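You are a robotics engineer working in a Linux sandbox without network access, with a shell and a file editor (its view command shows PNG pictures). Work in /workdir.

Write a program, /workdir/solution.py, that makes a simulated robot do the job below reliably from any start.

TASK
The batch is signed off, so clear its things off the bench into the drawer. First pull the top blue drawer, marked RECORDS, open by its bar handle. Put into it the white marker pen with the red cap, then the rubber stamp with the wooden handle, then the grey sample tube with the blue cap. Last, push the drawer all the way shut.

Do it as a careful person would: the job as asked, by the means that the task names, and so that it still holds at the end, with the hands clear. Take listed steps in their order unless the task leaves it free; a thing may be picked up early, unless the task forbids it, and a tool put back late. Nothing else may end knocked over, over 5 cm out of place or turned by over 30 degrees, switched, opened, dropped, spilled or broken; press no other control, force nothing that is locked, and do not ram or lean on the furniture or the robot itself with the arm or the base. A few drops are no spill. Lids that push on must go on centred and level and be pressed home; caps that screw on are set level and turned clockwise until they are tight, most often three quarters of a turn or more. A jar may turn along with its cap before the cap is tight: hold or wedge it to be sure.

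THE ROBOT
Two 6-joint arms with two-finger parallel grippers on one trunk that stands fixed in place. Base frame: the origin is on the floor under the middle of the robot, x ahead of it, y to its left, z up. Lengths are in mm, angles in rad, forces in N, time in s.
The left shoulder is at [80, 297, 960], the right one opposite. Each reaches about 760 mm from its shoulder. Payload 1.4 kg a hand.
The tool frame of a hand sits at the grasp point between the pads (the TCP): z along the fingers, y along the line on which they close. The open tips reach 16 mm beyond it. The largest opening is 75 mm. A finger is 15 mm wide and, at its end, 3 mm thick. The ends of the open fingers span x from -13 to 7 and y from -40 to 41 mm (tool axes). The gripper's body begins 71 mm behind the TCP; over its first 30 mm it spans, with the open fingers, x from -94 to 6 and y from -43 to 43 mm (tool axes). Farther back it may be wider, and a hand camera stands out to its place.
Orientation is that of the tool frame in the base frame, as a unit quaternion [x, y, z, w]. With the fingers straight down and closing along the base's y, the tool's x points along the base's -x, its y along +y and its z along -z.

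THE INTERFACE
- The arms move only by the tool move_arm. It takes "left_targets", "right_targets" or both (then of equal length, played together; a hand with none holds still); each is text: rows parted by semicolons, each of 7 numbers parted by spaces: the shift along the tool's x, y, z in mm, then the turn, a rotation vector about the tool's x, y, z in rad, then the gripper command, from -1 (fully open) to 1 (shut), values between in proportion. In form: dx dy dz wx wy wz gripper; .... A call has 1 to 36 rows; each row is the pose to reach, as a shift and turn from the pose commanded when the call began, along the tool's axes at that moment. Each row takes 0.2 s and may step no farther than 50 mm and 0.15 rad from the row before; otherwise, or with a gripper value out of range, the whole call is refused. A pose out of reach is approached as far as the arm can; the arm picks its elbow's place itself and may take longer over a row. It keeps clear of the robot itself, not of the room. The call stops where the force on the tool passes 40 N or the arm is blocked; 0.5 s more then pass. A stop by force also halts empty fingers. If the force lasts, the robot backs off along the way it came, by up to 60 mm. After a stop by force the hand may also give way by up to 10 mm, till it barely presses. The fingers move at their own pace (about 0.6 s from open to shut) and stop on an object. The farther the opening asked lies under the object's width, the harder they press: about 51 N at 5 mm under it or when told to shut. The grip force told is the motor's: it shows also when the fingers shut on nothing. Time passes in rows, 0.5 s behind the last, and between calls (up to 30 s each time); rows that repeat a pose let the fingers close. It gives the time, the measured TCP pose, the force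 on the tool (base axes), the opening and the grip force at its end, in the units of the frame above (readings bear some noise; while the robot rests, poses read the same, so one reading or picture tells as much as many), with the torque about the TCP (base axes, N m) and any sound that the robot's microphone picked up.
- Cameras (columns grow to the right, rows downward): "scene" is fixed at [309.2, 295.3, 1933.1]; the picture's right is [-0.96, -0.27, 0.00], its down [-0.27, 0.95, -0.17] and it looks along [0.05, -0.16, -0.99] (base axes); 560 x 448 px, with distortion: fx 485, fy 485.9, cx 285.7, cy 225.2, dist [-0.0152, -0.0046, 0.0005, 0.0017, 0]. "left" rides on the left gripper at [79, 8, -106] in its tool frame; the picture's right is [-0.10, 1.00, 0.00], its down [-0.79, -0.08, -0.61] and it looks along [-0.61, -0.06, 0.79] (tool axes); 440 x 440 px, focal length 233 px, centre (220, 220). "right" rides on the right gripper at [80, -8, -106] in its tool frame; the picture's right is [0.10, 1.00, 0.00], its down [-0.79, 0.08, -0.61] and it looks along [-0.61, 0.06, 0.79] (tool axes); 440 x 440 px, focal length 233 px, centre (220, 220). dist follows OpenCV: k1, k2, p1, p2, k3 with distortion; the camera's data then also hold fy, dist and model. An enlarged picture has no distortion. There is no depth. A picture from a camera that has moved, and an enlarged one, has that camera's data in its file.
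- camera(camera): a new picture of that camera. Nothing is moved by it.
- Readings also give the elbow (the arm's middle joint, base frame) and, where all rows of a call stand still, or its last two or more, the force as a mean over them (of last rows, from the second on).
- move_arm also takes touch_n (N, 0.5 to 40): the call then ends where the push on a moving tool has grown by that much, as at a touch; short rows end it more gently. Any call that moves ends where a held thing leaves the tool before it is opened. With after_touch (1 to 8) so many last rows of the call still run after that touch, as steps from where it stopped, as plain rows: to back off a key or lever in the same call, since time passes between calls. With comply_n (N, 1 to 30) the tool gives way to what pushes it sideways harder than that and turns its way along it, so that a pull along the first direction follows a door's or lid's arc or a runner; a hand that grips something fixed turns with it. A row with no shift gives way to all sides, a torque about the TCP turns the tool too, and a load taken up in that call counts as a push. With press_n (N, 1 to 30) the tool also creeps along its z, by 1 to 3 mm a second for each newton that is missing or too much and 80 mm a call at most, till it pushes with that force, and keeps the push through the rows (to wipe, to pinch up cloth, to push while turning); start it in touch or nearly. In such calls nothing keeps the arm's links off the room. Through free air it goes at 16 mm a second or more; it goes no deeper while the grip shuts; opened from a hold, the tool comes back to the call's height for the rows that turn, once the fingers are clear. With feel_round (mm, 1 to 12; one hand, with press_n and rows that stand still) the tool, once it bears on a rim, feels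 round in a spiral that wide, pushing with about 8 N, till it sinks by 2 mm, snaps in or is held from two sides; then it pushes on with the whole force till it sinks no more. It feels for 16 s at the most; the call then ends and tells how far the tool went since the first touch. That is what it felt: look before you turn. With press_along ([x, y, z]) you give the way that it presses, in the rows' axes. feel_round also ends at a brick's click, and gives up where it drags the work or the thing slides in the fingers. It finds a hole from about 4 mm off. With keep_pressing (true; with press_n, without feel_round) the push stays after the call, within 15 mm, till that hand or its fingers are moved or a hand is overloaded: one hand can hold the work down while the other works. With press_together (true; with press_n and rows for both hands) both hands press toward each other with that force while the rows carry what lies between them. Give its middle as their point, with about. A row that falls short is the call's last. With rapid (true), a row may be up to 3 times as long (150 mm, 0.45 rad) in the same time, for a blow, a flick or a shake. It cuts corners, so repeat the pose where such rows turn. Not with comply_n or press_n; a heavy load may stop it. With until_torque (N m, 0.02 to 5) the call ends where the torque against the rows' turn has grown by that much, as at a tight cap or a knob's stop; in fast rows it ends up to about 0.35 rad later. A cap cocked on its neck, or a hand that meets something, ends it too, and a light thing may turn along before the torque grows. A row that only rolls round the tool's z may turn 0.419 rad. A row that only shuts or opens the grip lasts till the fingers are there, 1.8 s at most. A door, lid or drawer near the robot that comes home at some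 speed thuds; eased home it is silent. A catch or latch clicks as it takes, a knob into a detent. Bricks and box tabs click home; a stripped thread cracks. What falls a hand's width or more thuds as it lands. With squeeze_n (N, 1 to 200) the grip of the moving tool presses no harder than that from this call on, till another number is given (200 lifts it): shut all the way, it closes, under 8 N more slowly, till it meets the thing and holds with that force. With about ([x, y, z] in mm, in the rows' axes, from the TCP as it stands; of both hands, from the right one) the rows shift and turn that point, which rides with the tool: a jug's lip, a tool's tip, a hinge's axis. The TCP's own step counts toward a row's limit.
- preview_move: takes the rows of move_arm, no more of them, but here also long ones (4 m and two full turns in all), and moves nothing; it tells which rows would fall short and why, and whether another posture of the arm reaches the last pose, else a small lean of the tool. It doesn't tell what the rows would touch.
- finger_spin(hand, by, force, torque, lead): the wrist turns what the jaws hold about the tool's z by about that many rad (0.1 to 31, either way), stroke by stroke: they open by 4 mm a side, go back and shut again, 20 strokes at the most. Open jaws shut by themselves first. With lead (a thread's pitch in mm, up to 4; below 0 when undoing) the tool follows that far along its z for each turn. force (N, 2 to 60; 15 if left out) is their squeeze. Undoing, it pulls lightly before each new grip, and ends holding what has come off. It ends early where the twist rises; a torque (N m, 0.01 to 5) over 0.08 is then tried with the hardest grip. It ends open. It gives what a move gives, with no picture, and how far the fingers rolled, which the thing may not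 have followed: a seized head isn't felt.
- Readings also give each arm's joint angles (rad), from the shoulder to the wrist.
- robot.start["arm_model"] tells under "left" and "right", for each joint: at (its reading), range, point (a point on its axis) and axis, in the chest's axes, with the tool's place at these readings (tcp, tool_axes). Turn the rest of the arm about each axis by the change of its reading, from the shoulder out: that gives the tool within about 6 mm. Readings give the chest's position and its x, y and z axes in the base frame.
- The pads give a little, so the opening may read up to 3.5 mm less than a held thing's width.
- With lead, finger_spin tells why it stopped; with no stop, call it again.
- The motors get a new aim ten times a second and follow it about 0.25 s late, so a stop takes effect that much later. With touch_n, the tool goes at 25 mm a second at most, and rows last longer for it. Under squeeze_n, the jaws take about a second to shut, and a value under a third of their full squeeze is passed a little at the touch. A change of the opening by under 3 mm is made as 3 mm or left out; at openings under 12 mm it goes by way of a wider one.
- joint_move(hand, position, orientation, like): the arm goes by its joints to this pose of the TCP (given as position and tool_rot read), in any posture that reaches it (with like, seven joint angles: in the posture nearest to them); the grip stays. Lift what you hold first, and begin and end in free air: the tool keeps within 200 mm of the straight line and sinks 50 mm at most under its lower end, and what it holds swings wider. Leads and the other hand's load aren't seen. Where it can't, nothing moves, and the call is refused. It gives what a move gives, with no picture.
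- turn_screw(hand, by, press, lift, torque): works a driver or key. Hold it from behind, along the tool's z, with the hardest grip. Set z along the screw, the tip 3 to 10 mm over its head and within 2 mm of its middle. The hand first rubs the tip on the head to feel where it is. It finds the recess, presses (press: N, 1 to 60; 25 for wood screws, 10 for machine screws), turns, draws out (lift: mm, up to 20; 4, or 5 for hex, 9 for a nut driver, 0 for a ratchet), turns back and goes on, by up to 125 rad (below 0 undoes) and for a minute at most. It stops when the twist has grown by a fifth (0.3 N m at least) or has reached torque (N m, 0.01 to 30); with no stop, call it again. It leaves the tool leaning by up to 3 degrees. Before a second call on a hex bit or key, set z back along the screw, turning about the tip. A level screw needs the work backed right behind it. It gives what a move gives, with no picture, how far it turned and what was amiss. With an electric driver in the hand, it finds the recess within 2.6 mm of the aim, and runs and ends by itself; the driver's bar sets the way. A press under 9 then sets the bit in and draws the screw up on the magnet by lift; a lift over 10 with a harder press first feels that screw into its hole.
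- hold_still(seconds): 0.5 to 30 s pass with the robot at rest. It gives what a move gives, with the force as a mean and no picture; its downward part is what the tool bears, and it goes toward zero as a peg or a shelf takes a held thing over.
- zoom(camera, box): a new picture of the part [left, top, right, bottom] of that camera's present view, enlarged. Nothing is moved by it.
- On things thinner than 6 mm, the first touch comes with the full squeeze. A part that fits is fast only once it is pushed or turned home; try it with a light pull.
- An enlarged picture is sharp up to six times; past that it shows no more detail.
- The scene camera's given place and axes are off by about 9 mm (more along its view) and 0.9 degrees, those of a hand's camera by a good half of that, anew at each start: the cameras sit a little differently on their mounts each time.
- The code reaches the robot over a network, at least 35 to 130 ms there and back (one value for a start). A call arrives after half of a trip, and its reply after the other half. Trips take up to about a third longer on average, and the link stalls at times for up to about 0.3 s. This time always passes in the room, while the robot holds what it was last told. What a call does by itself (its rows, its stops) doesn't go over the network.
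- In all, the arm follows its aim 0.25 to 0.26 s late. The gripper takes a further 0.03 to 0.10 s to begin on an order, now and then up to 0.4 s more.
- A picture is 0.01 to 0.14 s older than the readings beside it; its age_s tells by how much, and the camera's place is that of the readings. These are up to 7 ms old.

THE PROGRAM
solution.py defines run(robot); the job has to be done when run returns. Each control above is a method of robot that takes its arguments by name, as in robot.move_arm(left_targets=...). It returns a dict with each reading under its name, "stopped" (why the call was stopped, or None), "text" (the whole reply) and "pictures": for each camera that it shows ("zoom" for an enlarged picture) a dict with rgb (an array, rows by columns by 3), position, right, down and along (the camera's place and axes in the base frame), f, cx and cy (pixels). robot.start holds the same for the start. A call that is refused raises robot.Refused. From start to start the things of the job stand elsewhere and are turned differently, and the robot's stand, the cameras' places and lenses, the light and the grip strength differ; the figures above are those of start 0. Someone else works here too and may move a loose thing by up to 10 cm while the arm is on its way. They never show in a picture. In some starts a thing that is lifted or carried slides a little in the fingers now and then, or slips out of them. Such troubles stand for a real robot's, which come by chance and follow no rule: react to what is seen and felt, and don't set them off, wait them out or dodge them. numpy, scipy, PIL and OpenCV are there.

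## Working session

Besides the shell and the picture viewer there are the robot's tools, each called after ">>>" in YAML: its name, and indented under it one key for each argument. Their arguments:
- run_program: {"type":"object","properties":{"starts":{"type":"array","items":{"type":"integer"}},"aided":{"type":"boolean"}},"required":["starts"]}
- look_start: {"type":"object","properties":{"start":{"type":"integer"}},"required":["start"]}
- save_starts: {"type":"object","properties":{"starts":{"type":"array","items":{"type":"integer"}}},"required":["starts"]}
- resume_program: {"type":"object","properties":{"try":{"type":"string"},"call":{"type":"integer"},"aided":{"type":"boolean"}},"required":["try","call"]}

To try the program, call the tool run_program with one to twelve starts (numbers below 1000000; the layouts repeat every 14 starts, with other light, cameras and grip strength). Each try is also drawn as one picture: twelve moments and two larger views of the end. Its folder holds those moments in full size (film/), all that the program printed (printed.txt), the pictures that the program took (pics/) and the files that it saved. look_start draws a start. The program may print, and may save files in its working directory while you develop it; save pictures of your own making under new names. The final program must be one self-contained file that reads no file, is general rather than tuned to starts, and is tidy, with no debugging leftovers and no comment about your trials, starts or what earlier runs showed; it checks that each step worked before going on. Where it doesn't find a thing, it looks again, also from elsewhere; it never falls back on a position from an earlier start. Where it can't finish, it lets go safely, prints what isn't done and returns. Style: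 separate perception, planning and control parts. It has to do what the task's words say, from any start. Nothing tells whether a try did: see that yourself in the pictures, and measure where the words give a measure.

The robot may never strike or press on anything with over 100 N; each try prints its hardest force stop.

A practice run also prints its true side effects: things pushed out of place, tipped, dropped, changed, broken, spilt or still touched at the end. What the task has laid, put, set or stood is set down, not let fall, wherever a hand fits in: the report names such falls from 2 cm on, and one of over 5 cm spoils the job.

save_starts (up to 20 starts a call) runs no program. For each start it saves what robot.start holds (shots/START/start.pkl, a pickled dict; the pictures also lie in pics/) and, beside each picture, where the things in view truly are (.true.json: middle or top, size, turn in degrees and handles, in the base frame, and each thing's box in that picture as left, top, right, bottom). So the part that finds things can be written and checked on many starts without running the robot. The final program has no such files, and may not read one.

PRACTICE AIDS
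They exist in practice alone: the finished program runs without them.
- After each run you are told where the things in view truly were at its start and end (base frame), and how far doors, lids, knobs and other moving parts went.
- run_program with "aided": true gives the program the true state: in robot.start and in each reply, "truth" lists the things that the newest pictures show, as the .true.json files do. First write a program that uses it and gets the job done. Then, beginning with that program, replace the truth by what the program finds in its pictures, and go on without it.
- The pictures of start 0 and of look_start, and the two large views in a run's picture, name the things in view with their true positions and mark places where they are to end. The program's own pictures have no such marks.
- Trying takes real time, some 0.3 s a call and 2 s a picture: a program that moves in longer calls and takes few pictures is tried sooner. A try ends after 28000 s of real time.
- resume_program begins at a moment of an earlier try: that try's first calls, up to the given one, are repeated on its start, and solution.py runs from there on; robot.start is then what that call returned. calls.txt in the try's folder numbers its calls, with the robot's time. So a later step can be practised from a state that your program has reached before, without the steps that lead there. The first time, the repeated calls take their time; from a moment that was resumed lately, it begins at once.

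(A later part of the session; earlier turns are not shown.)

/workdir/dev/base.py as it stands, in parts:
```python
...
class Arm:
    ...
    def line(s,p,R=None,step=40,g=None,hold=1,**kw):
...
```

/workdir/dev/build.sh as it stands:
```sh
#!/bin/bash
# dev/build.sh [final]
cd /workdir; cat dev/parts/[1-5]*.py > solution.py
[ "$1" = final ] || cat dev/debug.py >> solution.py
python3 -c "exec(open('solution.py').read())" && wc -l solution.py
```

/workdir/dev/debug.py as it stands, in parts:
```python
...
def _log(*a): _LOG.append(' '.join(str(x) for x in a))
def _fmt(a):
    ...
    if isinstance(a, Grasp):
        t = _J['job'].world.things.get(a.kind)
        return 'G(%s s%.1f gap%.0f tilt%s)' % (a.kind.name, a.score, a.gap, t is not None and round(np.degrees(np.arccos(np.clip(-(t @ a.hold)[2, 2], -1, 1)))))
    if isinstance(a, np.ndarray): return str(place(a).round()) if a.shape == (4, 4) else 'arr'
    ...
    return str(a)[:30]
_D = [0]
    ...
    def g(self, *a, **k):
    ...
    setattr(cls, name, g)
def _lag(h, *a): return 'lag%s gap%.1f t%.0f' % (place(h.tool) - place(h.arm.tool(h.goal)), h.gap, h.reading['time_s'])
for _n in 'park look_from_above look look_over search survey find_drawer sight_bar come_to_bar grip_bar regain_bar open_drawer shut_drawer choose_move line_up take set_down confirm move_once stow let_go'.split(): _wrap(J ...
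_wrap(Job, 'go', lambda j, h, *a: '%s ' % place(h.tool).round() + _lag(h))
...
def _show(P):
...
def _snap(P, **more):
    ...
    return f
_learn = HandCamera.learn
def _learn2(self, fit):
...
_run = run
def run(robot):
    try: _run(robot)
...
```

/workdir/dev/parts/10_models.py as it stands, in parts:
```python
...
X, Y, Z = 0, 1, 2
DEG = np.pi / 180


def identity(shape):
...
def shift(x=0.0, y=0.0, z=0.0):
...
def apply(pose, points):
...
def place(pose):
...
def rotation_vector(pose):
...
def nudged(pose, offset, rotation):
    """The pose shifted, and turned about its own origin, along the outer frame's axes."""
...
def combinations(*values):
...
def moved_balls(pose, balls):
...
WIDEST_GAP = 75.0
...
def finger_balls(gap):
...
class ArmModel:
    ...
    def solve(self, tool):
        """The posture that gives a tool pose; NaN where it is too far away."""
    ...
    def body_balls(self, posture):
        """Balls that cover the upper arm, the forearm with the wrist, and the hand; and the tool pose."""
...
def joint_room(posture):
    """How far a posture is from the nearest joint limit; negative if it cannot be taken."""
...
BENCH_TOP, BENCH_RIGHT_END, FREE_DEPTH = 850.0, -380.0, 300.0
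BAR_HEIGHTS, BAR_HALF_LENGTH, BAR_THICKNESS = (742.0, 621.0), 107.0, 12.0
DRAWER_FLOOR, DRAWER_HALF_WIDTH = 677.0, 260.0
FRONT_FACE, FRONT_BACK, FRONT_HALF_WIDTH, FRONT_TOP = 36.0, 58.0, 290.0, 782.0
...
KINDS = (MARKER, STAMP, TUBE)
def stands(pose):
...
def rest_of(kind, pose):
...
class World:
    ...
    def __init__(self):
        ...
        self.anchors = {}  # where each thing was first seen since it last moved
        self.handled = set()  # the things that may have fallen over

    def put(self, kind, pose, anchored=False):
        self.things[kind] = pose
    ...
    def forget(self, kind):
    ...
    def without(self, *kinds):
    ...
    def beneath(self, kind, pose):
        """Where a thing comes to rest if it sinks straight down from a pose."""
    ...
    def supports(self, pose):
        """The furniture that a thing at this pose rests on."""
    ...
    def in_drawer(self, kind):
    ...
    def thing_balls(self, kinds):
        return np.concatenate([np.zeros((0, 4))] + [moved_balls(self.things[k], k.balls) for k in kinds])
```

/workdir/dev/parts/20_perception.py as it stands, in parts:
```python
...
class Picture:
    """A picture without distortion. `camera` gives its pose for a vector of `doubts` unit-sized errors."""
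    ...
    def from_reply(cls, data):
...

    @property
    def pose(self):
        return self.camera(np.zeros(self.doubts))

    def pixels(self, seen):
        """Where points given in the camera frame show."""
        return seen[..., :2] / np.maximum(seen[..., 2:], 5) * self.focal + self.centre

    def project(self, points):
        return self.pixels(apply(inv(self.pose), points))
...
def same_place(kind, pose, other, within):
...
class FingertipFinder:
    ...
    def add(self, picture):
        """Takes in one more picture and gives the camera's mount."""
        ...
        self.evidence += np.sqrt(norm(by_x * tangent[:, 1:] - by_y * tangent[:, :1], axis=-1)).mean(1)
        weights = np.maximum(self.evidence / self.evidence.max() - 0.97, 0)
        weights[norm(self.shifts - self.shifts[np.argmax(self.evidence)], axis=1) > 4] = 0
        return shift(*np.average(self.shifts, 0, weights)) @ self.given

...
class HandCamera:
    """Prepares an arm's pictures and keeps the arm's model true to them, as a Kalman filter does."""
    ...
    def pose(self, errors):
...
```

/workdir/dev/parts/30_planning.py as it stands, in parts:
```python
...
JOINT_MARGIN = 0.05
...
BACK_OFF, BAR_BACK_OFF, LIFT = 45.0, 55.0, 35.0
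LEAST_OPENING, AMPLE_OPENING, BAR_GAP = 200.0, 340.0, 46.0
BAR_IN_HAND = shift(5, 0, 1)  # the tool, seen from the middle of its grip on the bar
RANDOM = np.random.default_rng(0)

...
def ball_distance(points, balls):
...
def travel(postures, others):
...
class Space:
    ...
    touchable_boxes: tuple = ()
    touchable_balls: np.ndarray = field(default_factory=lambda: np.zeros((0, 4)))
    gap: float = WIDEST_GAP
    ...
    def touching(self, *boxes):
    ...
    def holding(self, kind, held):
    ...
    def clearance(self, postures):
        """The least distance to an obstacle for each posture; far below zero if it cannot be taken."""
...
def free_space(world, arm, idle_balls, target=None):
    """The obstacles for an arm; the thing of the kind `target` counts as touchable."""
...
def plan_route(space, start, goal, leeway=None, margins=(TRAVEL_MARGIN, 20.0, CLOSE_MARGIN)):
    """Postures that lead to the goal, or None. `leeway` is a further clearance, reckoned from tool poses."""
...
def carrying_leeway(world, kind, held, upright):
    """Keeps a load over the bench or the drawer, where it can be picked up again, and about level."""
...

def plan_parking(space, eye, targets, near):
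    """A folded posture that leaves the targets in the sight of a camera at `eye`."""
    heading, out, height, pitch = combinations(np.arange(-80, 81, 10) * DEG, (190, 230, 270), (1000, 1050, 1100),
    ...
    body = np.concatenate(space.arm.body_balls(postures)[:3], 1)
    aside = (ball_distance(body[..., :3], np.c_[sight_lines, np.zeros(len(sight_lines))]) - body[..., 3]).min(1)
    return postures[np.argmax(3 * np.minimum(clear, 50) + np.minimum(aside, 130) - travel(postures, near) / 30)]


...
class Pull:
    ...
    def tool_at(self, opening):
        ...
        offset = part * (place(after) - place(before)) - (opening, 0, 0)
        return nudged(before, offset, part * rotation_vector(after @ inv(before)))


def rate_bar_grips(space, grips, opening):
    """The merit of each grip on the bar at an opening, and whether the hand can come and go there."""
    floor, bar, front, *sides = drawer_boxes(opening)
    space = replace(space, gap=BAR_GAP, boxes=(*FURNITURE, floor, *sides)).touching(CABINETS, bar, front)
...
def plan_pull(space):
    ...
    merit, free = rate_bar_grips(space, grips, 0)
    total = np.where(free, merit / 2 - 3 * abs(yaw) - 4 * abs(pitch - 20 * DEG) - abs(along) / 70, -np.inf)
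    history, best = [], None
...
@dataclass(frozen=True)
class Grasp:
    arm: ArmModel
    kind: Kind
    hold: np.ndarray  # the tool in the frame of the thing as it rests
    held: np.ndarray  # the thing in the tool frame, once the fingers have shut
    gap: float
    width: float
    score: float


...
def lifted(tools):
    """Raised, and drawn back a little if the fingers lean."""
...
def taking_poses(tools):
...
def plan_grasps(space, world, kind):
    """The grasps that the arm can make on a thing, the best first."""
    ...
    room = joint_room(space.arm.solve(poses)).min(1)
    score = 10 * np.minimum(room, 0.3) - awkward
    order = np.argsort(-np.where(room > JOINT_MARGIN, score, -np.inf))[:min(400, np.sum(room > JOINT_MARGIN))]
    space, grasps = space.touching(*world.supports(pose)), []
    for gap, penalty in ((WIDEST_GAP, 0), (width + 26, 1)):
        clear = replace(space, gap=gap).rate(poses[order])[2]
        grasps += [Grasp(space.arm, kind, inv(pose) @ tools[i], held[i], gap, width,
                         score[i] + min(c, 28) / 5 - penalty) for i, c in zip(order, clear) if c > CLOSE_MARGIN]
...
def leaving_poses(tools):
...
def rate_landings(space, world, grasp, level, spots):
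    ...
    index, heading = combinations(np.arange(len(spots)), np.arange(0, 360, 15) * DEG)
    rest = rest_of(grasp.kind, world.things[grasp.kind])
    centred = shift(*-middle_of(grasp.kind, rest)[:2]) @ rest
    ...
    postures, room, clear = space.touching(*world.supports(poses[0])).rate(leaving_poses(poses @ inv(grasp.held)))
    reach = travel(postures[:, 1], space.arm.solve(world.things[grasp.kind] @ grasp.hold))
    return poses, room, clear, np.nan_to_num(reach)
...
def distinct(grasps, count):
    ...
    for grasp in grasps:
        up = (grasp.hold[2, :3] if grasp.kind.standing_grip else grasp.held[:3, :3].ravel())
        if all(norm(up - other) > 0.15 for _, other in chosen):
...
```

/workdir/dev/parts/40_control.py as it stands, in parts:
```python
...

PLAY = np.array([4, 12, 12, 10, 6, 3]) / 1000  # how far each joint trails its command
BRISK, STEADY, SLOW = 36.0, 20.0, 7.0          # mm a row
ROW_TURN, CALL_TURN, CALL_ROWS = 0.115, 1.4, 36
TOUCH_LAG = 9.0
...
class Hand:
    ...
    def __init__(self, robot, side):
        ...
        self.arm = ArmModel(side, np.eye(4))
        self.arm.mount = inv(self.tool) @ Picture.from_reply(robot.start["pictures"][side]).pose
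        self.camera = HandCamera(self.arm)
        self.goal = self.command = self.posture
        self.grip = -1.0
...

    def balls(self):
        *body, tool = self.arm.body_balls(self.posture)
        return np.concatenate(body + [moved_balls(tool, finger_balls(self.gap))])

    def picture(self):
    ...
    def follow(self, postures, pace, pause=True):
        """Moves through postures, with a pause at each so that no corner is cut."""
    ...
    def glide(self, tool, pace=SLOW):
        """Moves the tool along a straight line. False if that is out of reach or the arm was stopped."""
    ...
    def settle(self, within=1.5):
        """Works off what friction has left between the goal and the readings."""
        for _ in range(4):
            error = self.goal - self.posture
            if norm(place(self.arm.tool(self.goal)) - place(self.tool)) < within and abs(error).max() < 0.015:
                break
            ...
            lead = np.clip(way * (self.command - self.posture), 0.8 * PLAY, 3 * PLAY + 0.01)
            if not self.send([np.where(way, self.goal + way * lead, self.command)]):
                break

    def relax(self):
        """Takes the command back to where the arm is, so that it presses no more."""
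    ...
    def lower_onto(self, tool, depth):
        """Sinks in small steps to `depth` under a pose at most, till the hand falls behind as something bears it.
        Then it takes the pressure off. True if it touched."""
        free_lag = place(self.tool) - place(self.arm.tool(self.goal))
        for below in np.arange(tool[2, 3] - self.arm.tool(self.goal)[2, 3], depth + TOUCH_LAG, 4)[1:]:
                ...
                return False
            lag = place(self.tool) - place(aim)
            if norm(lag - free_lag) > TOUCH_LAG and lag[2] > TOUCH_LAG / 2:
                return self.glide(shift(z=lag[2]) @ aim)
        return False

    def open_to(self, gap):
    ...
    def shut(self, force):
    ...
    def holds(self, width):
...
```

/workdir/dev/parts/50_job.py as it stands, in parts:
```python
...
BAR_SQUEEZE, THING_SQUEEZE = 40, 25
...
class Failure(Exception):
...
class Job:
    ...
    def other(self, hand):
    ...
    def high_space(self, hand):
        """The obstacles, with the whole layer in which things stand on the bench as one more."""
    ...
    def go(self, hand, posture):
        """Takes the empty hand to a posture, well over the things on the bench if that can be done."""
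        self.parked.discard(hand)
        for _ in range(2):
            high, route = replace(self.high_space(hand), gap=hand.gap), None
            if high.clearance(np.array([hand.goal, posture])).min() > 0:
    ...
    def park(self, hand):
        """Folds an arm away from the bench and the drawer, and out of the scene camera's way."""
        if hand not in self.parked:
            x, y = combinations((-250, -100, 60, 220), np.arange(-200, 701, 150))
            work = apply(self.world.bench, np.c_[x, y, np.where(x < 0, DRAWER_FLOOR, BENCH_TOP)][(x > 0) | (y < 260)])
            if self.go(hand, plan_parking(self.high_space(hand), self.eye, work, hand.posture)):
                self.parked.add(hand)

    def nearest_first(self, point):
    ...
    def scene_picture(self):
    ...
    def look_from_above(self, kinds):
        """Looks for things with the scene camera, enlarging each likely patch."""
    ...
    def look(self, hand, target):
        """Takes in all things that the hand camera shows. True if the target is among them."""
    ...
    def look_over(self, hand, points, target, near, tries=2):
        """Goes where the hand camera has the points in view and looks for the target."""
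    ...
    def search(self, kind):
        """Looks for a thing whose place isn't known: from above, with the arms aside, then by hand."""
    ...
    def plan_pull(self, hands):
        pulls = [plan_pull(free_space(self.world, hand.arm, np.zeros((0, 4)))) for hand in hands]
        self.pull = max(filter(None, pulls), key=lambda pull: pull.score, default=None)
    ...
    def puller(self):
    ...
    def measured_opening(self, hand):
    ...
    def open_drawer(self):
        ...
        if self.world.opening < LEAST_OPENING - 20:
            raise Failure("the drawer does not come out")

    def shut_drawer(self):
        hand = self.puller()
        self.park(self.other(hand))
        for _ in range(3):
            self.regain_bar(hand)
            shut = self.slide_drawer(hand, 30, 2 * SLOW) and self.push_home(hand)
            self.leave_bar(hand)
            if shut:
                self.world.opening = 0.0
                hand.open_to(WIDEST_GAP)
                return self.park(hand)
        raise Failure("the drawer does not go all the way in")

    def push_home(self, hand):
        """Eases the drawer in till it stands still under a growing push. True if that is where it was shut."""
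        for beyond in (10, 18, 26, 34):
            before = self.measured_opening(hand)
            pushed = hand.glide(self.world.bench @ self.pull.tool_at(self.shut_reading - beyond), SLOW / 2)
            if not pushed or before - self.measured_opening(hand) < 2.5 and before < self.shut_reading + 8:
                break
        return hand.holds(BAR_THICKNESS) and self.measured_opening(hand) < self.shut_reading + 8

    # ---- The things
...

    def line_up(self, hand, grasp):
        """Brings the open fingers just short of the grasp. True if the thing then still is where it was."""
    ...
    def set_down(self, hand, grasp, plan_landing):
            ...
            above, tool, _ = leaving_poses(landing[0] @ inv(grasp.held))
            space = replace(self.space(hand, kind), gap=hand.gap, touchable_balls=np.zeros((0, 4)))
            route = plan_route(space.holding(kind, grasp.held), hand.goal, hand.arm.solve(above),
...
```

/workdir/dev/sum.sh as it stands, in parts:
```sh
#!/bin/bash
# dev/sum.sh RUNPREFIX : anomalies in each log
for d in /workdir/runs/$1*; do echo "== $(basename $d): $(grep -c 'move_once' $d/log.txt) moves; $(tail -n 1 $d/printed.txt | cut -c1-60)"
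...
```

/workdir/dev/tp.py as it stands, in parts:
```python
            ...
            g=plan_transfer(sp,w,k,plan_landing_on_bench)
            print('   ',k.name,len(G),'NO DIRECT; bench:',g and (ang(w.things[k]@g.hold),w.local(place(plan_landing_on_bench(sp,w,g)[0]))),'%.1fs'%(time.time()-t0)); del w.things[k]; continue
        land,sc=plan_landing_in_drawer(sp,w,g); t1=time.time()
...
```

View /workdir/start0/pics/000_scene.png

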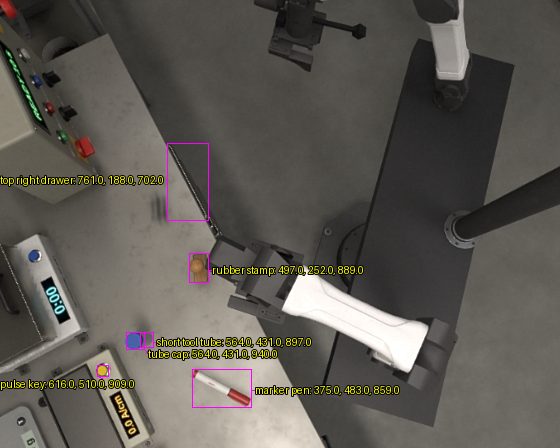

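```bash
cd /workdir; cat runs/015_start27/printed.txt; tail -n 12 runs/015_start27/log.txt | cut -c1-200; echo; grep -h 'mount' runs/01[345]*/log.txt | sed 's/.*mount//' | tr '\n' ' '; echo; grep -h 'STOP' runs/01[0-5]*/log.txt | cut -c1-260; echo; grep -h -A6 'push_home' runs/01[45]*/log.txt | cut -c1-150 | head -60
```

```text
Stopped, as the drawer does not go all the way in. Not done: shut the drawer.
  grip_bar(right,309.7)->True  [0.0s]
   glide([300. -27. 759.])->True lag[ 6.9  6.  -0.6] gap45.6 t236 [0.0s]
   settle()->None lag[-2.6 -2.9 -5.7] gap45.6 t240 [0.0s]
   glide([298.  -7. 739.])->True lag[9.6 6.5 3.9] gap45.6 t241 [0.0s]
   settle(3)->None lag[-0.3 -1.   0.2] gap45.6 t244 [0.0s]
   shut(40)->None lag[4.  3.3 4.7] gap12.0 t246 [0.0s]
 slide_drawer(right,30,14.0)->False opening 303.4 lag[0. 0. 0.] gap12.0 t247 [0.0s]
  STOP None [('right hand out of reach, approached as far as the arm can', 'row 1 (row 1: the arm would meet the other arm; short by 7.0 mm and 0.017 rad)')] [-5.2, -7.3, 10.2] [303.2  -3.2 743.2] q [
 glide([306. -43. 782.])->True lag[ 1.8  3.  -4.8] gap45.9 t251 [0.0s]
let_go()->None  [0.0s]
left errors [-0.2 -0.6  1.1 -0.6 -2.8  5.6] [ 2.9 -9.8  0.4] mount [-3.  -0.6 -4.2]
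right errors [-0.6 -0.8  1.6  3.3 -0.6 -1.2] [10.3  6.2  2.3] mount [-4.2  4.2  6.6]

 [ 7.8  3.  -4.2]  [ 5.4 -0.6 -8.3]  [-1.8  0.6  1.6]  [ 3.   5.4 -1.9]  [ 0.6 -3.  -7.3]  [-3.  -7.8 -7.3]  [-0.6 -4.2 15. ]  [-6.1 -0.6  3.6]  [-1.8  3.   6.6]  [1.8 1.8 3. ]  [-0.6 -3.   0.1]  [0. 0. 0.]  [ 4.5 -0.6  2.7]  [ 8.3 -0.6 -7.6]  [-0.6 -4.2  6.8]  [-4.2 -3.   1.8]  [-5.7  4.1 -0.4]  [ 3.3 -5.4 -6.3]  [-0.4 -6.6 -7. ]  [0. 0. 0.]  [1.8 0.6 6.6]  [0. 0. 0.]  [ 0.6  0.6 -1.8]  [0. 0. 0.]  [-3.  -0.6 -4.6]  [-4.2  4.2  6.6]  [ 0.6 -3.  -7.3]  [-3.  -7.8 -7.3]  [ 4.2 -0.6  3. ]  [ 8.9 -0.6 -7.8]  [-5.4  4.2 -1.7]  [ 3.4 -5.4 -6.4]  [ 0.  -6.6 -7.9]  [0. 0. 0.]  [1.8 0.6 6.6]  [0. 0. 0.]  [-3.  -0.6 -4.2]  [-4.2  4.2  6.6] 
   STOP stopped in row 3 (right hand): the force on the tool passed its limit at 40 N (the readings are from after the stop); the commanded pose is now the measured one [] [3.2, 0.4, 0.0] [595.7  97.6 744.5]
   STOP stopped in row 3 (right hand): the force on the tool passed its limit at 40 N (the readings are from after the stop); the commanded pose is now the measured one [] [5.1, 0.9, -2.3] [603.2  52.3 744.4]
   STOP stopped in row 3 (right hand): the force on the tool passed its limit at 40 N (the readings are from after the stop); the commanded pose is now the measured one [] [7.6, 3.7, -3.8] [555.6 187.8 745.3]
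    STOP stopped in row 5 (left hand): the held thing left the tool; the commanded pose is now the measured one [] [4.4, 9.7, 1.8] [384.3 810.4 904.3]
  STOP None ['right hand out of reach, approached as far as the arm can'] [-4.8, -7.8, 5.5] [420.4 111.5 740.5]
    STOP None ['right hand out of reach, approached as far as the arm can'] [-2.9, -2.6, 2.2] [422.3 109.7 741.1]
  STOP None ['right hand out of reach, approached as far as the arm can'] [-1.0, -2.3, 3.1] [422.1 110.1 739.9]
    STOP None ['right hand out of reach, approached as far as the arm can'] [-1.8, -3.5, 3.7] [417.7 109.  739. ]
  STOP None ['right hand out of reach, approached as far as the arm can'] [-1.8, -2.3, 2.6] [419.1 110.5 740.6]
  STOP None [('right hand out of reach, approached as far as the arm can', 'row 2 (row 2: the arm would meet the other arm; short by 4.0 mm and 0.035 rad)')] [-2.9, -5.3, 9.1] [297.1  -8.7 738.8] q [0.76, 0.6, 2.5, -0.59, 1.0, -1.58] 0.0 to [0.77, 0.77, 2.3, -
  STOP None [('right hand out of reach, approached as far as the arm can', 'row 2 (row 2: the arm would meet the other arm; short by 11.0 mm and 0.052 rad)')] [-2.5, -3.8, 7.3] [297.9  -7.  737.7] q [0.76, 0.6, 2.48, -0.56, 1.0, -1.58] 0.0 to [0.77, 0.78, 2.28
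  STOP None [('right hand out of reach, approached as far as the arm can', 'row 1 (row 1: the arm would meet the other arm; short by 7.0 mm and 0.017 rad)')] [-5.2, -7.3, 10.2] [303.2  -3.2 743.2] q [0.76, 0.6, 2.49, -0.6, 1.01, -1.58] 0.0 to [0.77, 0.78, 2.27

 push_home(right)->True opening -1.6 lag[0. 0. 0.] gap12.0 t243 [0.0s]
  glide([568. 190. 742.],3.5)->True lag[-12.5  -1.5   1. ] gap12.0 t242 [0.0s]
   SOUND ['heard: thud']
  glide([574. 195. 742.],3.5)->False lag[0. 0. 0.] gap12.0 t243 [0.0s]
   STOP stopped in row 3 (right hand): the force on the tool passed its limit at 40 N (the readings are from after the stop); the commanded pose is no
 glide([531. 140. 761.])->True lag[-3.2  1.3 -7.3] gap46.0 t248 [0.0s]
 park(right)->None  [0.4s]
--
 push_home(left)->True opening -2.8 lag[-10.3 -13.4   0.4] gap12.0 t394 [0.0s]
  glide([675. 368. 742.],3.5)->True lag[-5.  -8.5  1.2] gap12.0 t393 [0.0s]
   SOUND ['heard: thud']
  glide([681. 374. 742.],3.5)->True lag[-10.3 -13.4   0.4] gap12.0 t394 [0.0s]
 glide([635. 320. 761.])->True lag[-2.6  0.6 -6.7] gap45.9 t399 [0.0s]
 park(left)->None  [0.1s]
  go(left,arr)->True [ 194.   69. 1002.] lag[-0.7  2.9  2. ] gap74.9 t405 [0.0s]
--
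 push_home(left)->True opening -4.5 lag[-14.3 -18.6  -0.8] gap11.9 t356 [0.0s]
  glide([666. 335. 742.],3.5)->True lag[ -8.  -10.5  -1.3] gap11.9 t353 [0.0s]
  glide([672. 340. 742.],3.5)->True lag[ -8.9 -13.8  -0.4] gap11.9 t354 [0.0s]
   SOUND ['heard: thud']
  glide([678. 346. 742.],3.5)->True lag[-14.3 -18.6  -0.8] gap11.9 t356 [0.0s]
 glide([626. 286. 758.])->True lag[-3.1 -0.2 -4.8] gap45.9 t360 [0.0s]
 park(left)->None  [0.2s]
--
 push_home(left)->True opening -2.0 lag[-13.2 -10.9  -1. ] gap11.8 t213 [0.0s]
  glide([672. 285. 741.],3.5)->True lag[-8.  -6.1 -0.7] gap11.8 t212 [0.0s]
   SOUND ['heard: thud']
  glide([678. 291. 741.],3.5)->True lag[-13.2 -10.9  -1. ] gap11.8 t213 [0.0s]
 glide([622. 246. 759.])->True lag[-2.4  0.7 -3.9] gap46.0 t218 [0.0s]
 park(left)->None  [0.8s]
  go(left,arr)->True [ 150.   48. 1000.] lag[-2.7  1.9 -0.4] gap74.9 t227 [0.7s]
--
 push_home(right)->True opening -6.4 lag[ 2.5 -9.2  0.4] gap11.9 t224 [0.0s]
  glide([661.  44. 742.],3.5)->True lag[ 2.5 -9.2  0.4] gap11.9 t224 [0.0s]
   SOUND ['heard: thud']
  glide([667.  49. 742.],3.5)->False lag[ 2.5 -9.2  0.4] gap11.9 t224 [0.0s]
 glide([627.  -4. 760.])->True lag[-2.4 -0.9 -5.2] gap46.0 t228 [0.0s]
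 park(right)->None  [0.2s]
  go(right,arr)->True [ 327. -301. 1000.] lag[-3.2 -0.6 -0.4] gap74.8 t236 [0.2s]
--
 push_home(right)->True opening -5.2 lag[ -5.6 -11.1  -3.2] gap11.9 t236 [0.0s]
  glide([494. 159. 742.],3.5)->True lag[-2.8 -2.9 -2.7] gap11.9 t235 [0.0s]
   SOUND ['heard: thud']
  glide([500. 164. 742.],3.5)->True lag[ -5.6 -11.1  -3.2] gap11.9 t236 [0.0s]
 glide([456. 119. 757.])->True lag[-2.1 -2.2 -3.9] gap45.9 t240 [0.0s]
 park(right)->None  [0.1s]
  go(right,arr)->True [ 314. -208. 1003.] lag[ 0.8 -0.5  3.4] gap75.0 t247 [0.0s]
--
 push_home(left)->True opening -3.3 lag[-11.  -11.6  -0.4] gap12.0 t260 [0.0s]
  glide([676. 367. 742.],3.5)->True lag[-5.3 -7.2  0.7] gap12.0 t258 [0.0s]
   SOUND ['heard: thud']
  glide([682. 372. 742.],3.5)->True lag[-11.  -11.6  -0.4] gap12.0 t260 [0.0s]
 glide([636. 321. 761.])->True lag[-1.6 -1.7 -5.4] gap45.9 t264 [0.0s]
 park(left)->None  [0.1s]
  go(left,arr)->True [194.  68. 998.] lag[-1.1  1.8 -1.9] gap74.9 t271 [0.0s]
```

```bash
cd /workdir; python3 - <<'EOF'
import re
def sub(path, old, new, count=1):
    s = open(path).read()
    assert s.count(old) >= 1, (path, old)
    assert count != 1 or s.count(old) == 1, (path, old, s.count(old))
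    open(path, 'w').write(s.replace(old, new))
M, P, L, C, J = ('dev/parts/%s.py' % n for n in ('10_models', '20_perception', '30_planning', '40_control', '50_job'))

# models
sub(M, 'DEG = np.pi / 180\n', 'DEG = np.pi / 180\nNO_BALLS = np.zeros((0, 4))  # a ball is a row of x, y, z and radius\n')
sub(M, "        self.handled = set()  # the things that may have fallen over\n",
       "        self.handled = set()  # the things that may have fallen over\n        self.vain_grasps = []  # tool poses that did not get hold of a thing\n")
sub(M, "np.concatenate([np.zeros((0, 4))] + [moved_balls", "np.concatenate([NO_BALLS] + [moved_balls")

# perception: a weak prior on the mount
sub(P, """        weights = np.maximum(self.evidence / self.evidence.max() - 0.97, 0)
        weights[norm(self.shifts - self.shifts[np.argmax(self.evidence)], axis=1) > 4] = 0
""", """        merit = self.evidence / self.evidence.max() - (norm(self.shifts, axis=1) / 22) ** 4
        weights = np.maximum(merit - merit.max() + 0.03, 0)
        weights[norm(self.shifts - self.shifts[np.argmax(merit)], axis=1) > 4] = 0
""")

# planning
sub(L, "field(default_factory=lambda: np.zeros((0, 4)))", "field(default_factory=NO_BALLS.copy)", 2)
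sub(L, '''def plan_parking(space, eye, targets, near):
    """A folded posture that leaves the targets in the sight of a camera at `eye`."""''',
'''def plan_parking(space, eye, targets, shunned, near):
    """A folded posture, away from the shunned balls, that leaves the targets in the sight of a camera at `eye`."""''')
sub(L, '''    aside = (ball_distance(body[..., :3], np.c_[sight_lines, np.zeros(len(sight_lines))]) - body[..., 3]).min(1)
    return postures[np.argmax(3 * np.minimum(clear, 50) + np.minimum(aside, 130) - travel(postures, near) / 30)]
''', '''    aside, apart = ((ball_distance(body[..., :3], balls) - body[..., 3]).min(1)
                    for balls in (np.c_[sight_lines, np.zeros(len(sight_lines))], shunned))
    score = 3 * np.minimum(clear, 50) + 2 * np.minimum(apart, 90) + np.minimum(aside, 130) - travel(postures, near) / 30
    return postures[np.argmax(score)] if len(postures) else near
''')
sub(L, '''        return nudged(before, offset, part * rotation_vector(after @ inv(before)))
''', '''        return nudged(before, offset, part * rotation_vector(after @ inv(before)))

    def swept_balls(self, bench):
        postures = self.arm.solve(bench @ np.r_[self.tools[::2], self.tools[[0, -1]] @ shift(z=-BAR_BACK_OFF)])
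        return np.concatenate(self.arm.body_balls(postures[joint_room(postures) > 0])[:3], 1).reshape(-1, 4)
''')
sub(L, '''    total = np.where(free, merit / 2''', '''    free &= joint_room(space.arm.solve(space.bench @ shift(HOME_PUSH) @ grips)) > JOINT_MARGIN / 2
    total = np.where(free, merit / 2''')
sub(L, "LEAST_OPENING, AMPLE_OPENING, BAR_GAP = 200.0, 340.0, 46.0\n",
       "LEAST_OPENING, AMPLE_OPENING, BAR_GAP = 200.0, 340.0, 46.0\nHOME_PUSH = 25.0  # how far the command may have to lie beyond the shut drawer\n")
sub(L, '''    hold: np.ndarray  # the tool in the frame of the thing as it rests
    held: np.ndarray  # the thing in the tool frame, once the fingers have shut
    gap: float
    width: float
    score: float
''', '''    pose: np.ndarray  # of the thing as it rests
    tool: np.ndarray
    held: np.ndarray  # the thing in the tool frame, once the fingers have shut
    gap: float
    width: float
    score: float

    def following(self, pose):
        """The same grasp on the thing at a nearby pose. A standing thing is round where it is taken."""
        if stands(pose):
            tool = shift(*place(pose) - place(self.pose)) @ self.tool
            return replace(self, pose=pose, tool=tool, held=inv(tool) @ pose)
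        return replace(self, pose=pose, tool=pose @ inv(self.pose) @ self.tool)
''')
sub(L, '''    score = 10 * np.minimum(room, 0.3) - awkward
''', '''    score = 10 * np.minimum(room, 0.3) - awkward
    for vain in world.vain_grasps:
        score -= 1.5 * ((norm(place(tools) - place(vain), axis=1) < 25) & (norm(rotation_vector(tools @ inv(vain)), axis=1) < 0.3))
''')
sub(L, "Grasp(space.arm, kind, inv(pose) @ tools[i], held[i], gap, width,", "Grasp(kind, pose, tools[i], held[i], gap, width,")
sub(L, "class Grasp:\n    arm: ArmModel\n", "class Grasp:\n")
sub(L, "rest = rest_of(grasp.kind, world.things[grasp.kind])", "rest = rest_of(grasp.kind, grasp.pose)")
sub(L, "touchable_balls=np.zeros((0, 4))", "touchable_balls=NO_BALLS")
sub(L, "space.arm.solve(world.things[grasp.kind] @ grasp.hold)", "space.arm.solve(grasp.tool)")
sub(L, "up = (grasp.hold[2, :3] if grasp.kind.standing_grip else grasp.held[:3, :3].ravel())",
       "up = grasp.held[:3, Z] if stands(grasp.pose) else grasp.held[:3, :3].ravel()")

# control
sub(C, "BRISK, STEADY, SLOW = 36.0, 20.0, 7.0          # mm a row", "BRISK, STEADY, SLOW, CREEPING = 36.0, 20.0, 7.0, 1.0  # mm a row")
sub(C, "/ 1000  # how", "/ 1000  # how")
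sub(C, '''        self.arm.mount = inv(self.tool) @ Picture.from_reply(robot.start["pictures"][side]).pose
        self.camera = HandCamera(self.arm)
''', '''        first = Picture.from_reply(robot.start["pictures"][side])
        self.arm.mount = inv(self.tool) @ first.pose
        self.camera = HandCamera(self.arm)
        self.camera.fingertips.add(first)
''')
sub(C, '''    def balls(self):
        *body, tool = self.arm.body_balls(self.posture)
        return np.concatenate(body + [moved_balls(tool, finger_balls(self.gap))])
''', '''    @property
    def lag(self):
        return place(self.tool) - place(self.arm.tool(self.goal))

    def balls(self):
        """The arm with the room that the robot keeps between the two arms."""
        *body, tool = self.arm.body_balls(self.posture)
        return np.concatenate(body + [moved_balls(tool, finger_balls(self.gap))]) + (0, 0, 0, 20)
''')
sub(C, "if norm(place(self.arm.tool(self.goal)) - place(self.tool)) < within and", "if norm(self.lag) < within and")
sub(C, "free_lag = place(self.tool) - place(self.arm.tool(self.goal))", "free_lag = self.lag")
sub(C, '''            lag = place(self.tool) - place(aim)
            if norm(lag - free_lag) > TOUCH_LAG and lag[2] > TOUCH_LAG / 2:
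                return self.glide(shift(z=lag[2]) @ aim)
''', '''            if norm(self.lag - free_lag) > TOUCH_LAG and self.lag[2] > TOUCH_LAG / 2:
                return self.glide(shift(z=self.lag[2]) @ aim)
''')

# job
sub(J, '''        self.parked.discard(hand)
        for _ in range(2):
''', '''        self.parked.discard(hand)
        for _ in range(2 * (joint_room(posture) > 0)):
''')
sub(J, '''        if hand not in self.parked:
            x, y = combinations((-250, -100, 60, 220), np.arange(-200, 701, 150))
            work = apply(self.world.bench, np.c_[x, y, np.where(x < 0, DRAWER_FLOOR, BENCH_TOP)][(x > 0) | (y < 260)])
            if self.go(hand, plan_parking(self.high_space(hand), self.eye, work, hand.posture)):
                self.parked.add(hand)
''', '''        if hand in self.parked:
            return
        world = self.world
        x, y = combinations((-250, -100, 60, 220), np.arange(-200, 701, 150))
        work = np.r_[np.c_[x, y, np.where(x < 0, DRAWER_FLOOR, BENCH_TOP)][(x > 0) | (y < 260)],
                     [(FRONT_FACE - world.opening, -FRONT_HALF_WIDTH, FRONT_TOP)]]
        shunned = self.pull.swept_balls(world.bench) if self.pull and hand is not self.puller() else NO_BALLS
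        if self.go(hand, plan_parking(self.high_space(hand), self.eye, apply(world.bench, work), shunned, hand.posture)):
            self.parked.add(hand)
''')
sub(J, "hand.arm, np.zeros((0, 4)))) for hand in hands]", "hand.arm, NO_BALLS)) for hand in hands]")
sub(J, '''            raise Failure("the drawer does not come out")
''', '''            raise Failure("the drawer does not come out")
        self.park(hand)
        self.align_drawer()

    def align_drawer(self):
        """The hand cameras have placed the drawer, and the scene camera the things: this brings them into line."""
        along = find_front_end(self.scene_picture(), self.world)
        if along is not None:
            change = np.r_[np.zeros(6), along * self.world.bench[:3, Y]]
            self.world.bench = self.world.bench @ shift(y=along)
            self.pull_errors = self.pull_errors + change
            for hand in self.hands:
                hand.arm.errors = hand.arm.errors + change * (hand.camera.posture is not None)
''')
sub(J, '''        for beyond in (10, 18, 26, 34):
            before = self.measured_opening(hand)
            pushed = hand.glide(self.world.bench @ self.pull.tool_at(self.shut_reading - beyond), SLOW / 2)
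            if not pushed or before - self.measured_opening(hand) < 2.5 and before < self.shut_reading + 8:
                break
        return hand.holds(BAR_THICKNESS) and self.measured_opening(hand) < self.shut_reading + 8
''', '''        left = [np.inf] * 3
        for aim in self.shut_reading + np.arange(12, -HOME_PUSH - 10, -3):
            pushed = hand.glide(self.world.bench @ self.pull.tool_at(aim), CREEPING)
            left.append(self.measured_opening(hand) - self.shut_reading)
            if not pushed or left[-1] < 5 and (left[-4] - left[-1] < 2.5 or hand.force > 32):
                break
        return hand.holds(BAR_THICKNESS) and left[-1] < 5
''')
sub(C, '''    @property
    def lag(self):''', '''    @property
    def force(self):
        return norm(self.reading[self.side + "_ft_force"])

    @property
    def lag(self):''')
s = open(J).read()
a, b = s.index("    def line_up(self, hand, grasp):"), s.index("def run(robot):")
s = s[:a] + '''    def follow_up(self, hand, grasp):
        """The grasp on the thing where it was last seen; None if it has moved away or the fingers have no room."""
        world, kind = self.world, grasp.kind
        followed = grasp.following(world.things[kind])
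        space = replace(self.space(hand, kind), gap=grasp.gap).touching(*world.supports(grasp.pose))
        roomy = space.clearance(hand.arm.solve(taking_poses(followed.tool)[1:3])).min() > 3
        return followed if roomy and same_place(kind, followed.pose, grasp.pose, 15) else None

    def line_up(self, hand, grasp):
        """Brings the open fingers just short of a grasp, looking twice. Gives the grasp as it then is, or None."""
        if not self.go(hand, hand.arm.solve(grasp.tool @ shift(z=-BACK_OFF))):
            return None
        grasp = self.follow_up(hand, grasp) if self.look(hand, grasp.kind) else None
        if grasp is None:
            return None
        hand.open_to(grasp.gap)
        if not hand.glide(grasp.tool @ shift(z=-BACK_OFF / 2)):
            return None
        hand.settle()
        self.look(hand, grasp.kind)
        return self.follow_up(hand, grasp)

    def take(self, hand, grasp):
        """Closes the fingers on the thing and lifts it. True if it is in the hand."""
        self.world.handled.add(grasp.kind)
        if grasp.kind.standing_grip:
            there = hand.glide(grasp.tool) and norm(hand.lag) < 12 and hand.settle(2) < 6
        else:
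            there = hand.glide(shift(z=8) @ grasp.tool) and hand.lower_onto(grasp.tool, 16)
        if not there:
            hand.relax()
            return False
        hand.shut(THING_SQUEEZE)
        if hand.holds(grasp.width) and not hand.glide(lifted(grasp.tool)):
            hand.glide(shift(z=LIFT / 2) @ grasp.tool)
        return hand.holds(grasp.width)

    def set_down(self, hand, grasp, plan_landing):
        """Carries the held thing to a landing and lowers it till it rests. True if it is there."""
        kind, world = grasp.kind, self.world
        for planner in (plan_landing, plan_landing, plan_landing_on_bench):
            landing = planner(self.space(hand, kind), world, grasp)
            if landing is None:
                continue
            above, tool, _ = leaving_poses(landing[0] @ inv(grasp.held))
            space = replace(self.space(hand, kind), gap=hand.gap, touchable_balls=NO_BALLS)
            route = plan_route(space.holding(kind, grasp.held), hand.goal, hand.arm.solve(above),
                               carrying_leeway(world, kind, grasp.held, grasp.pose))
            landed = (route is not None and hand.follow(route, STEADY) and hand.glide(shift(z=22) @ tool)
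                      and hand.lower_onto(tool, 30))
            if not hand.holds(grasp.width):
                return False
            if landed:
                world.put(kind, shift(*(place(hand.tool) - place(tool)) * (1, 1, 0)) @ landing[0])
                return True
        raise Failure(f"there is no way to set the {kind.name} down")

    def back_off(self, hand, gap, distance=BACK_OFF):
        hand.open_to(gap)
        hand.glide(hand.arm.tool(hand.goal) @ shift(z=-distance))
        hand.open_to(WIDEST_GAP)

    def sight(self, hand, kind):
        """Goes to look at a thing where it should be. True if it is seen."""
        return self.look_over(hand, apply(self.world.things[kind], kind.balls[:, :3]), kind, hand.posture)

    def hand_for(self, kind):
        """The nearest hand that could take a thing if nothing else were in the way."""
        alone = self.world.without(*set(KINDS) - {kind})
        hands = self.nearest_first(place(alone.things[kind]))
        able = (hand for hand in hands if plan_grasps(free_space(alone, hand.arm, NO_BALLS, kind), alone, kind))
        return next(able, hands[0])

    def transfer(self, hand, grasp, plan_landing):
        """Takes a thing, sets it down and sees where it has come to be."""
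        world, kind = self.world, grasp.kind
        taken = self.take(hand, grasp)
        placed = taken and self.set_down(hand, grasp, plan_landing)
        if not taken:
            world.vain_grasps.append(grasp.tool)
        if not placed:
            world.put(kind, world.beneath(kind, hand.tool @ grasp.held))
        self.back_off(hand, grasp.gap)
        seen = placed and self.look(hand, kind) or self.sight(hand, kind)
        if not (seen or placed and world.in_drawer(kind)):  # what was felt to rest in the drawer cannot leave it
            world.forget(kind)

    def move_once(self, kind):
        """One go at moving a thing, or at making way for it."""
        hand = self.hand_for(kind)
        self.park(self.other(hand))
        if not self.sight(hand, kind):
            return self.world.forget(kind)
        if self.world.in_drawer(kind):
            return
        planned, plan_landing = self.choose_move(hand, kind)
        grasp = planned and self.line_up(hand, planned)
        if grasp:
            self.transfer(hand, grasp, plan_landing)
        elif planned:
            self.world.vain_grasps.append(planned.tool)
            if norm(place(hand.tool) - place(planned.tool)) < BACK_OFF * 1.5:
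                self.back_off(hand, hand.gap, BACK_OFF / 2)

    def stow(self, kind):
        for _ in range(14):
            if kind not in self.world.things:
                self.search(kind)
            if self.world.in_drawer(kind):
                return
            self.look_from_above([k for k in KINDS if not self.world.in_drawer(k)])
            self.move_once(kind)
        raise Failure(f"the {kind.name} cannot be brought into the drawer")

    def let_go(self):
        """Frees both hands: what is held is first lowered till it rests."""
        for hand in self.hands:
            if hand.grip == 1.0:
                if hand.gap > 3:
                    hand.lower_onto(hand.tool, 300)
                self.back_off(hand, BAR_GAP + 10)


''' + s[b:]
open(J, 'w').write(s)
sub(C, '''        """Works off what friction has left between the goal and the readings."""''', '''        """Works off what friction has left between the goal and the readings. Gives the distance that remains."""''')
sub(C, '''self.command)]):
                break
''', '''self.command)]):
                return np.inf
        return norm(self.lag)
''')
D = 'dev/debug.py'
sub(D, '''        t = _J['job'].world.things.get(a.kind)
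        return 'G(%s s%.1f gap%.0f tilt%s)' % (a.kind.name, a.score, a.gap, t is not None and round(np.degrees(np.arccos(np.clip(-(t @ a.hold)[2, 2], -1, 1)))))''',
'''        return 'G(%s s%.1f gap%.0f tilt%s)' % (a.kind.name, a.score, a.gap, round(np.degrees(np.arccos(np.clip(-a.tool[2, 2], -1, 1)))))''')
sub(D, "set_down confirm move_once", "set_down sight follow_up align_drawer move_once")
sub(D, "'lag%s gap%.1f t%.0f' % (place(h.tool) - place(h.arm.tool(h.goal)), h.gap, h.reading['time_s'])", "'lag%s gap%.1f F%.0f t%.0f' % (h.lag, h.gap, h.force, h.reading['time_s'])")
sub(D, "_learn = HandCamera.learn", """_fe = find_front_end
def find_front_end(P, w):
    r = _fe(P, w); _show(P); _snap(P, what='front', result=r); _log(' ' * _D[0] + '#%d front end' % (len(_IMS) - 1), r); return r
_learn = HandCamera.learn""")
sub('dev/sum.sh', "(take|set_down|confirm|line_up|go|grip_bar|slide_drawer|push_home|sight_bar|come_to_bar|lower_onto)\\(.*->(False|EXC)", "(take|set_down|sight|line_up|go|grip_bar|slide_drawer|push_home|sight_bar|come_to_bar|lower_onto)\\(.*->(False|EXC|None)|front end (None|-?[3-9][0-9])")
s = open('dev/tp.py').read().replace('w.things[k]@g.hold', 'g.tool'); open('dev/tp.py', 'w').write(s)
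EOF
grep -n "what" dev/reg.py | head; dev/build.sh && python3 dev/tp.py 9 10 11 13 7
```

```text
14:        if r['what']=='bars':
19:        k=BYNAME[r['what']]
1876 solution.py
L 9 things 3 ['left 260 18.8 y5 (19, 0, 1) (68, 0, 1)', 'right 260 18.8 y-5 (19, 0, -1) (68, 0, -1)'] 0.6s
    marker pen 341 tilt 36 gap 75.0 gs 6.1 land [-107. -101.  686.] ls 5.6 route 4 views 3 0.5 0.2 0.0s
    rubber stamp 36 NO DIRECT; bench: (63, array([ 55., 150., 850.])) 0.4s
    sample tube 162 tilt 42 gap 75.0 gs 7.8 land [-107.   31.  726.] ls 7.4 route 4 views 3 0.2 0.2 0.0s
L 10 things 3 ['left 340 26.4 y5 (19, 0, 1) (19, 0, 1)', None] 0.7s
    marker pen 4 tilt 24 gap 43 gs -0.2 land [-187.   -2.  686.] ls 8.1 route 4 views 3 0.2 0.1 0.0s
    rubber stamp 776 tilt 42 gap 75.0 gs 7.8 land [-112.  -68.  702.] ls 8.8 route 3 views 3 0.5 0.2 0.0s
    sample tube 252 tilt 28 gap 75.0 gs 8.3 land [-137.  163.  726.] ls 7.8 route 3 views 3 0.3 0.4 0.0s
L 11 things 3 ['left 340 26.4 y5 (19, 0, 1) (19, 0, 1)', None] 0.5s
    marker pen 52 tilt 37 gap 75.0 gs 0.3 land [-112. -101.  686.] ls 6.8 route 5 views 3 0.4 0.6 0.0s
    rubber stamp 46 tilt 56 gap 75.0 gs 3.7 land [-187. -167.  702.] ls 6.3 route 3 views 3 0.5 0.1 0.0s
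    sample tube 156 tilt 42 gap 75.0 gs 7.8 land [-162.   31.  726.] ls 9.2 route 2 views 3 0.2 0.1 0.0s
L 13 things 3 ['left 240 19.9 y-45 (19, 0, 1) (26, 0, 1)', 'right 340 21.7 y-55 (19, 0, -1) (61, 32, -1)'] 0.8s
    marker pen 776 tilt 7 gap 75.0 gs 8.2 land [-112.  -35.  686.] ls 8.0 route 3 views 3 1.3 0.3 0.0s
    rubber stamp 798 tilt 7 gap 75.0 gs 8.6 land [-112.  130.  702.] ls 9.1 route 4 views 3 0.6 0.1 0.0s
    sample tube 520 tilt 14 gap 75.0 gs 8.6 land [-187.  -68.  726.] ls 8.4 route 2 views 3 0.6 0.1 0.0s
L 7 things 3 ['left 260 18.0 y-45 (19, 0, 1) (68, 0, 1)', 'right 300 20.3 y-5 (19, 0, -1) (61, 32, -1)'] 0.7s
    marker pen 556 tilt 10 gap 75.0 gs 8.5 land [-122.   64.  686.] ls 8.1 route 3 views 3 1.0 0.2 0.0s
    rubber stamp 596 tilt 28 gap 75.0 gs 8.3 land [-122. -101.  702.] ls 8.7 route 3 views 3 0.5 0.1 0.0s
    sample tube 590 tilt 14 gap 75.0 gs 8.1 land [-97. 196. 726.] ls 6.6 route 3 views 3 0.9 0.2 0.0s
```

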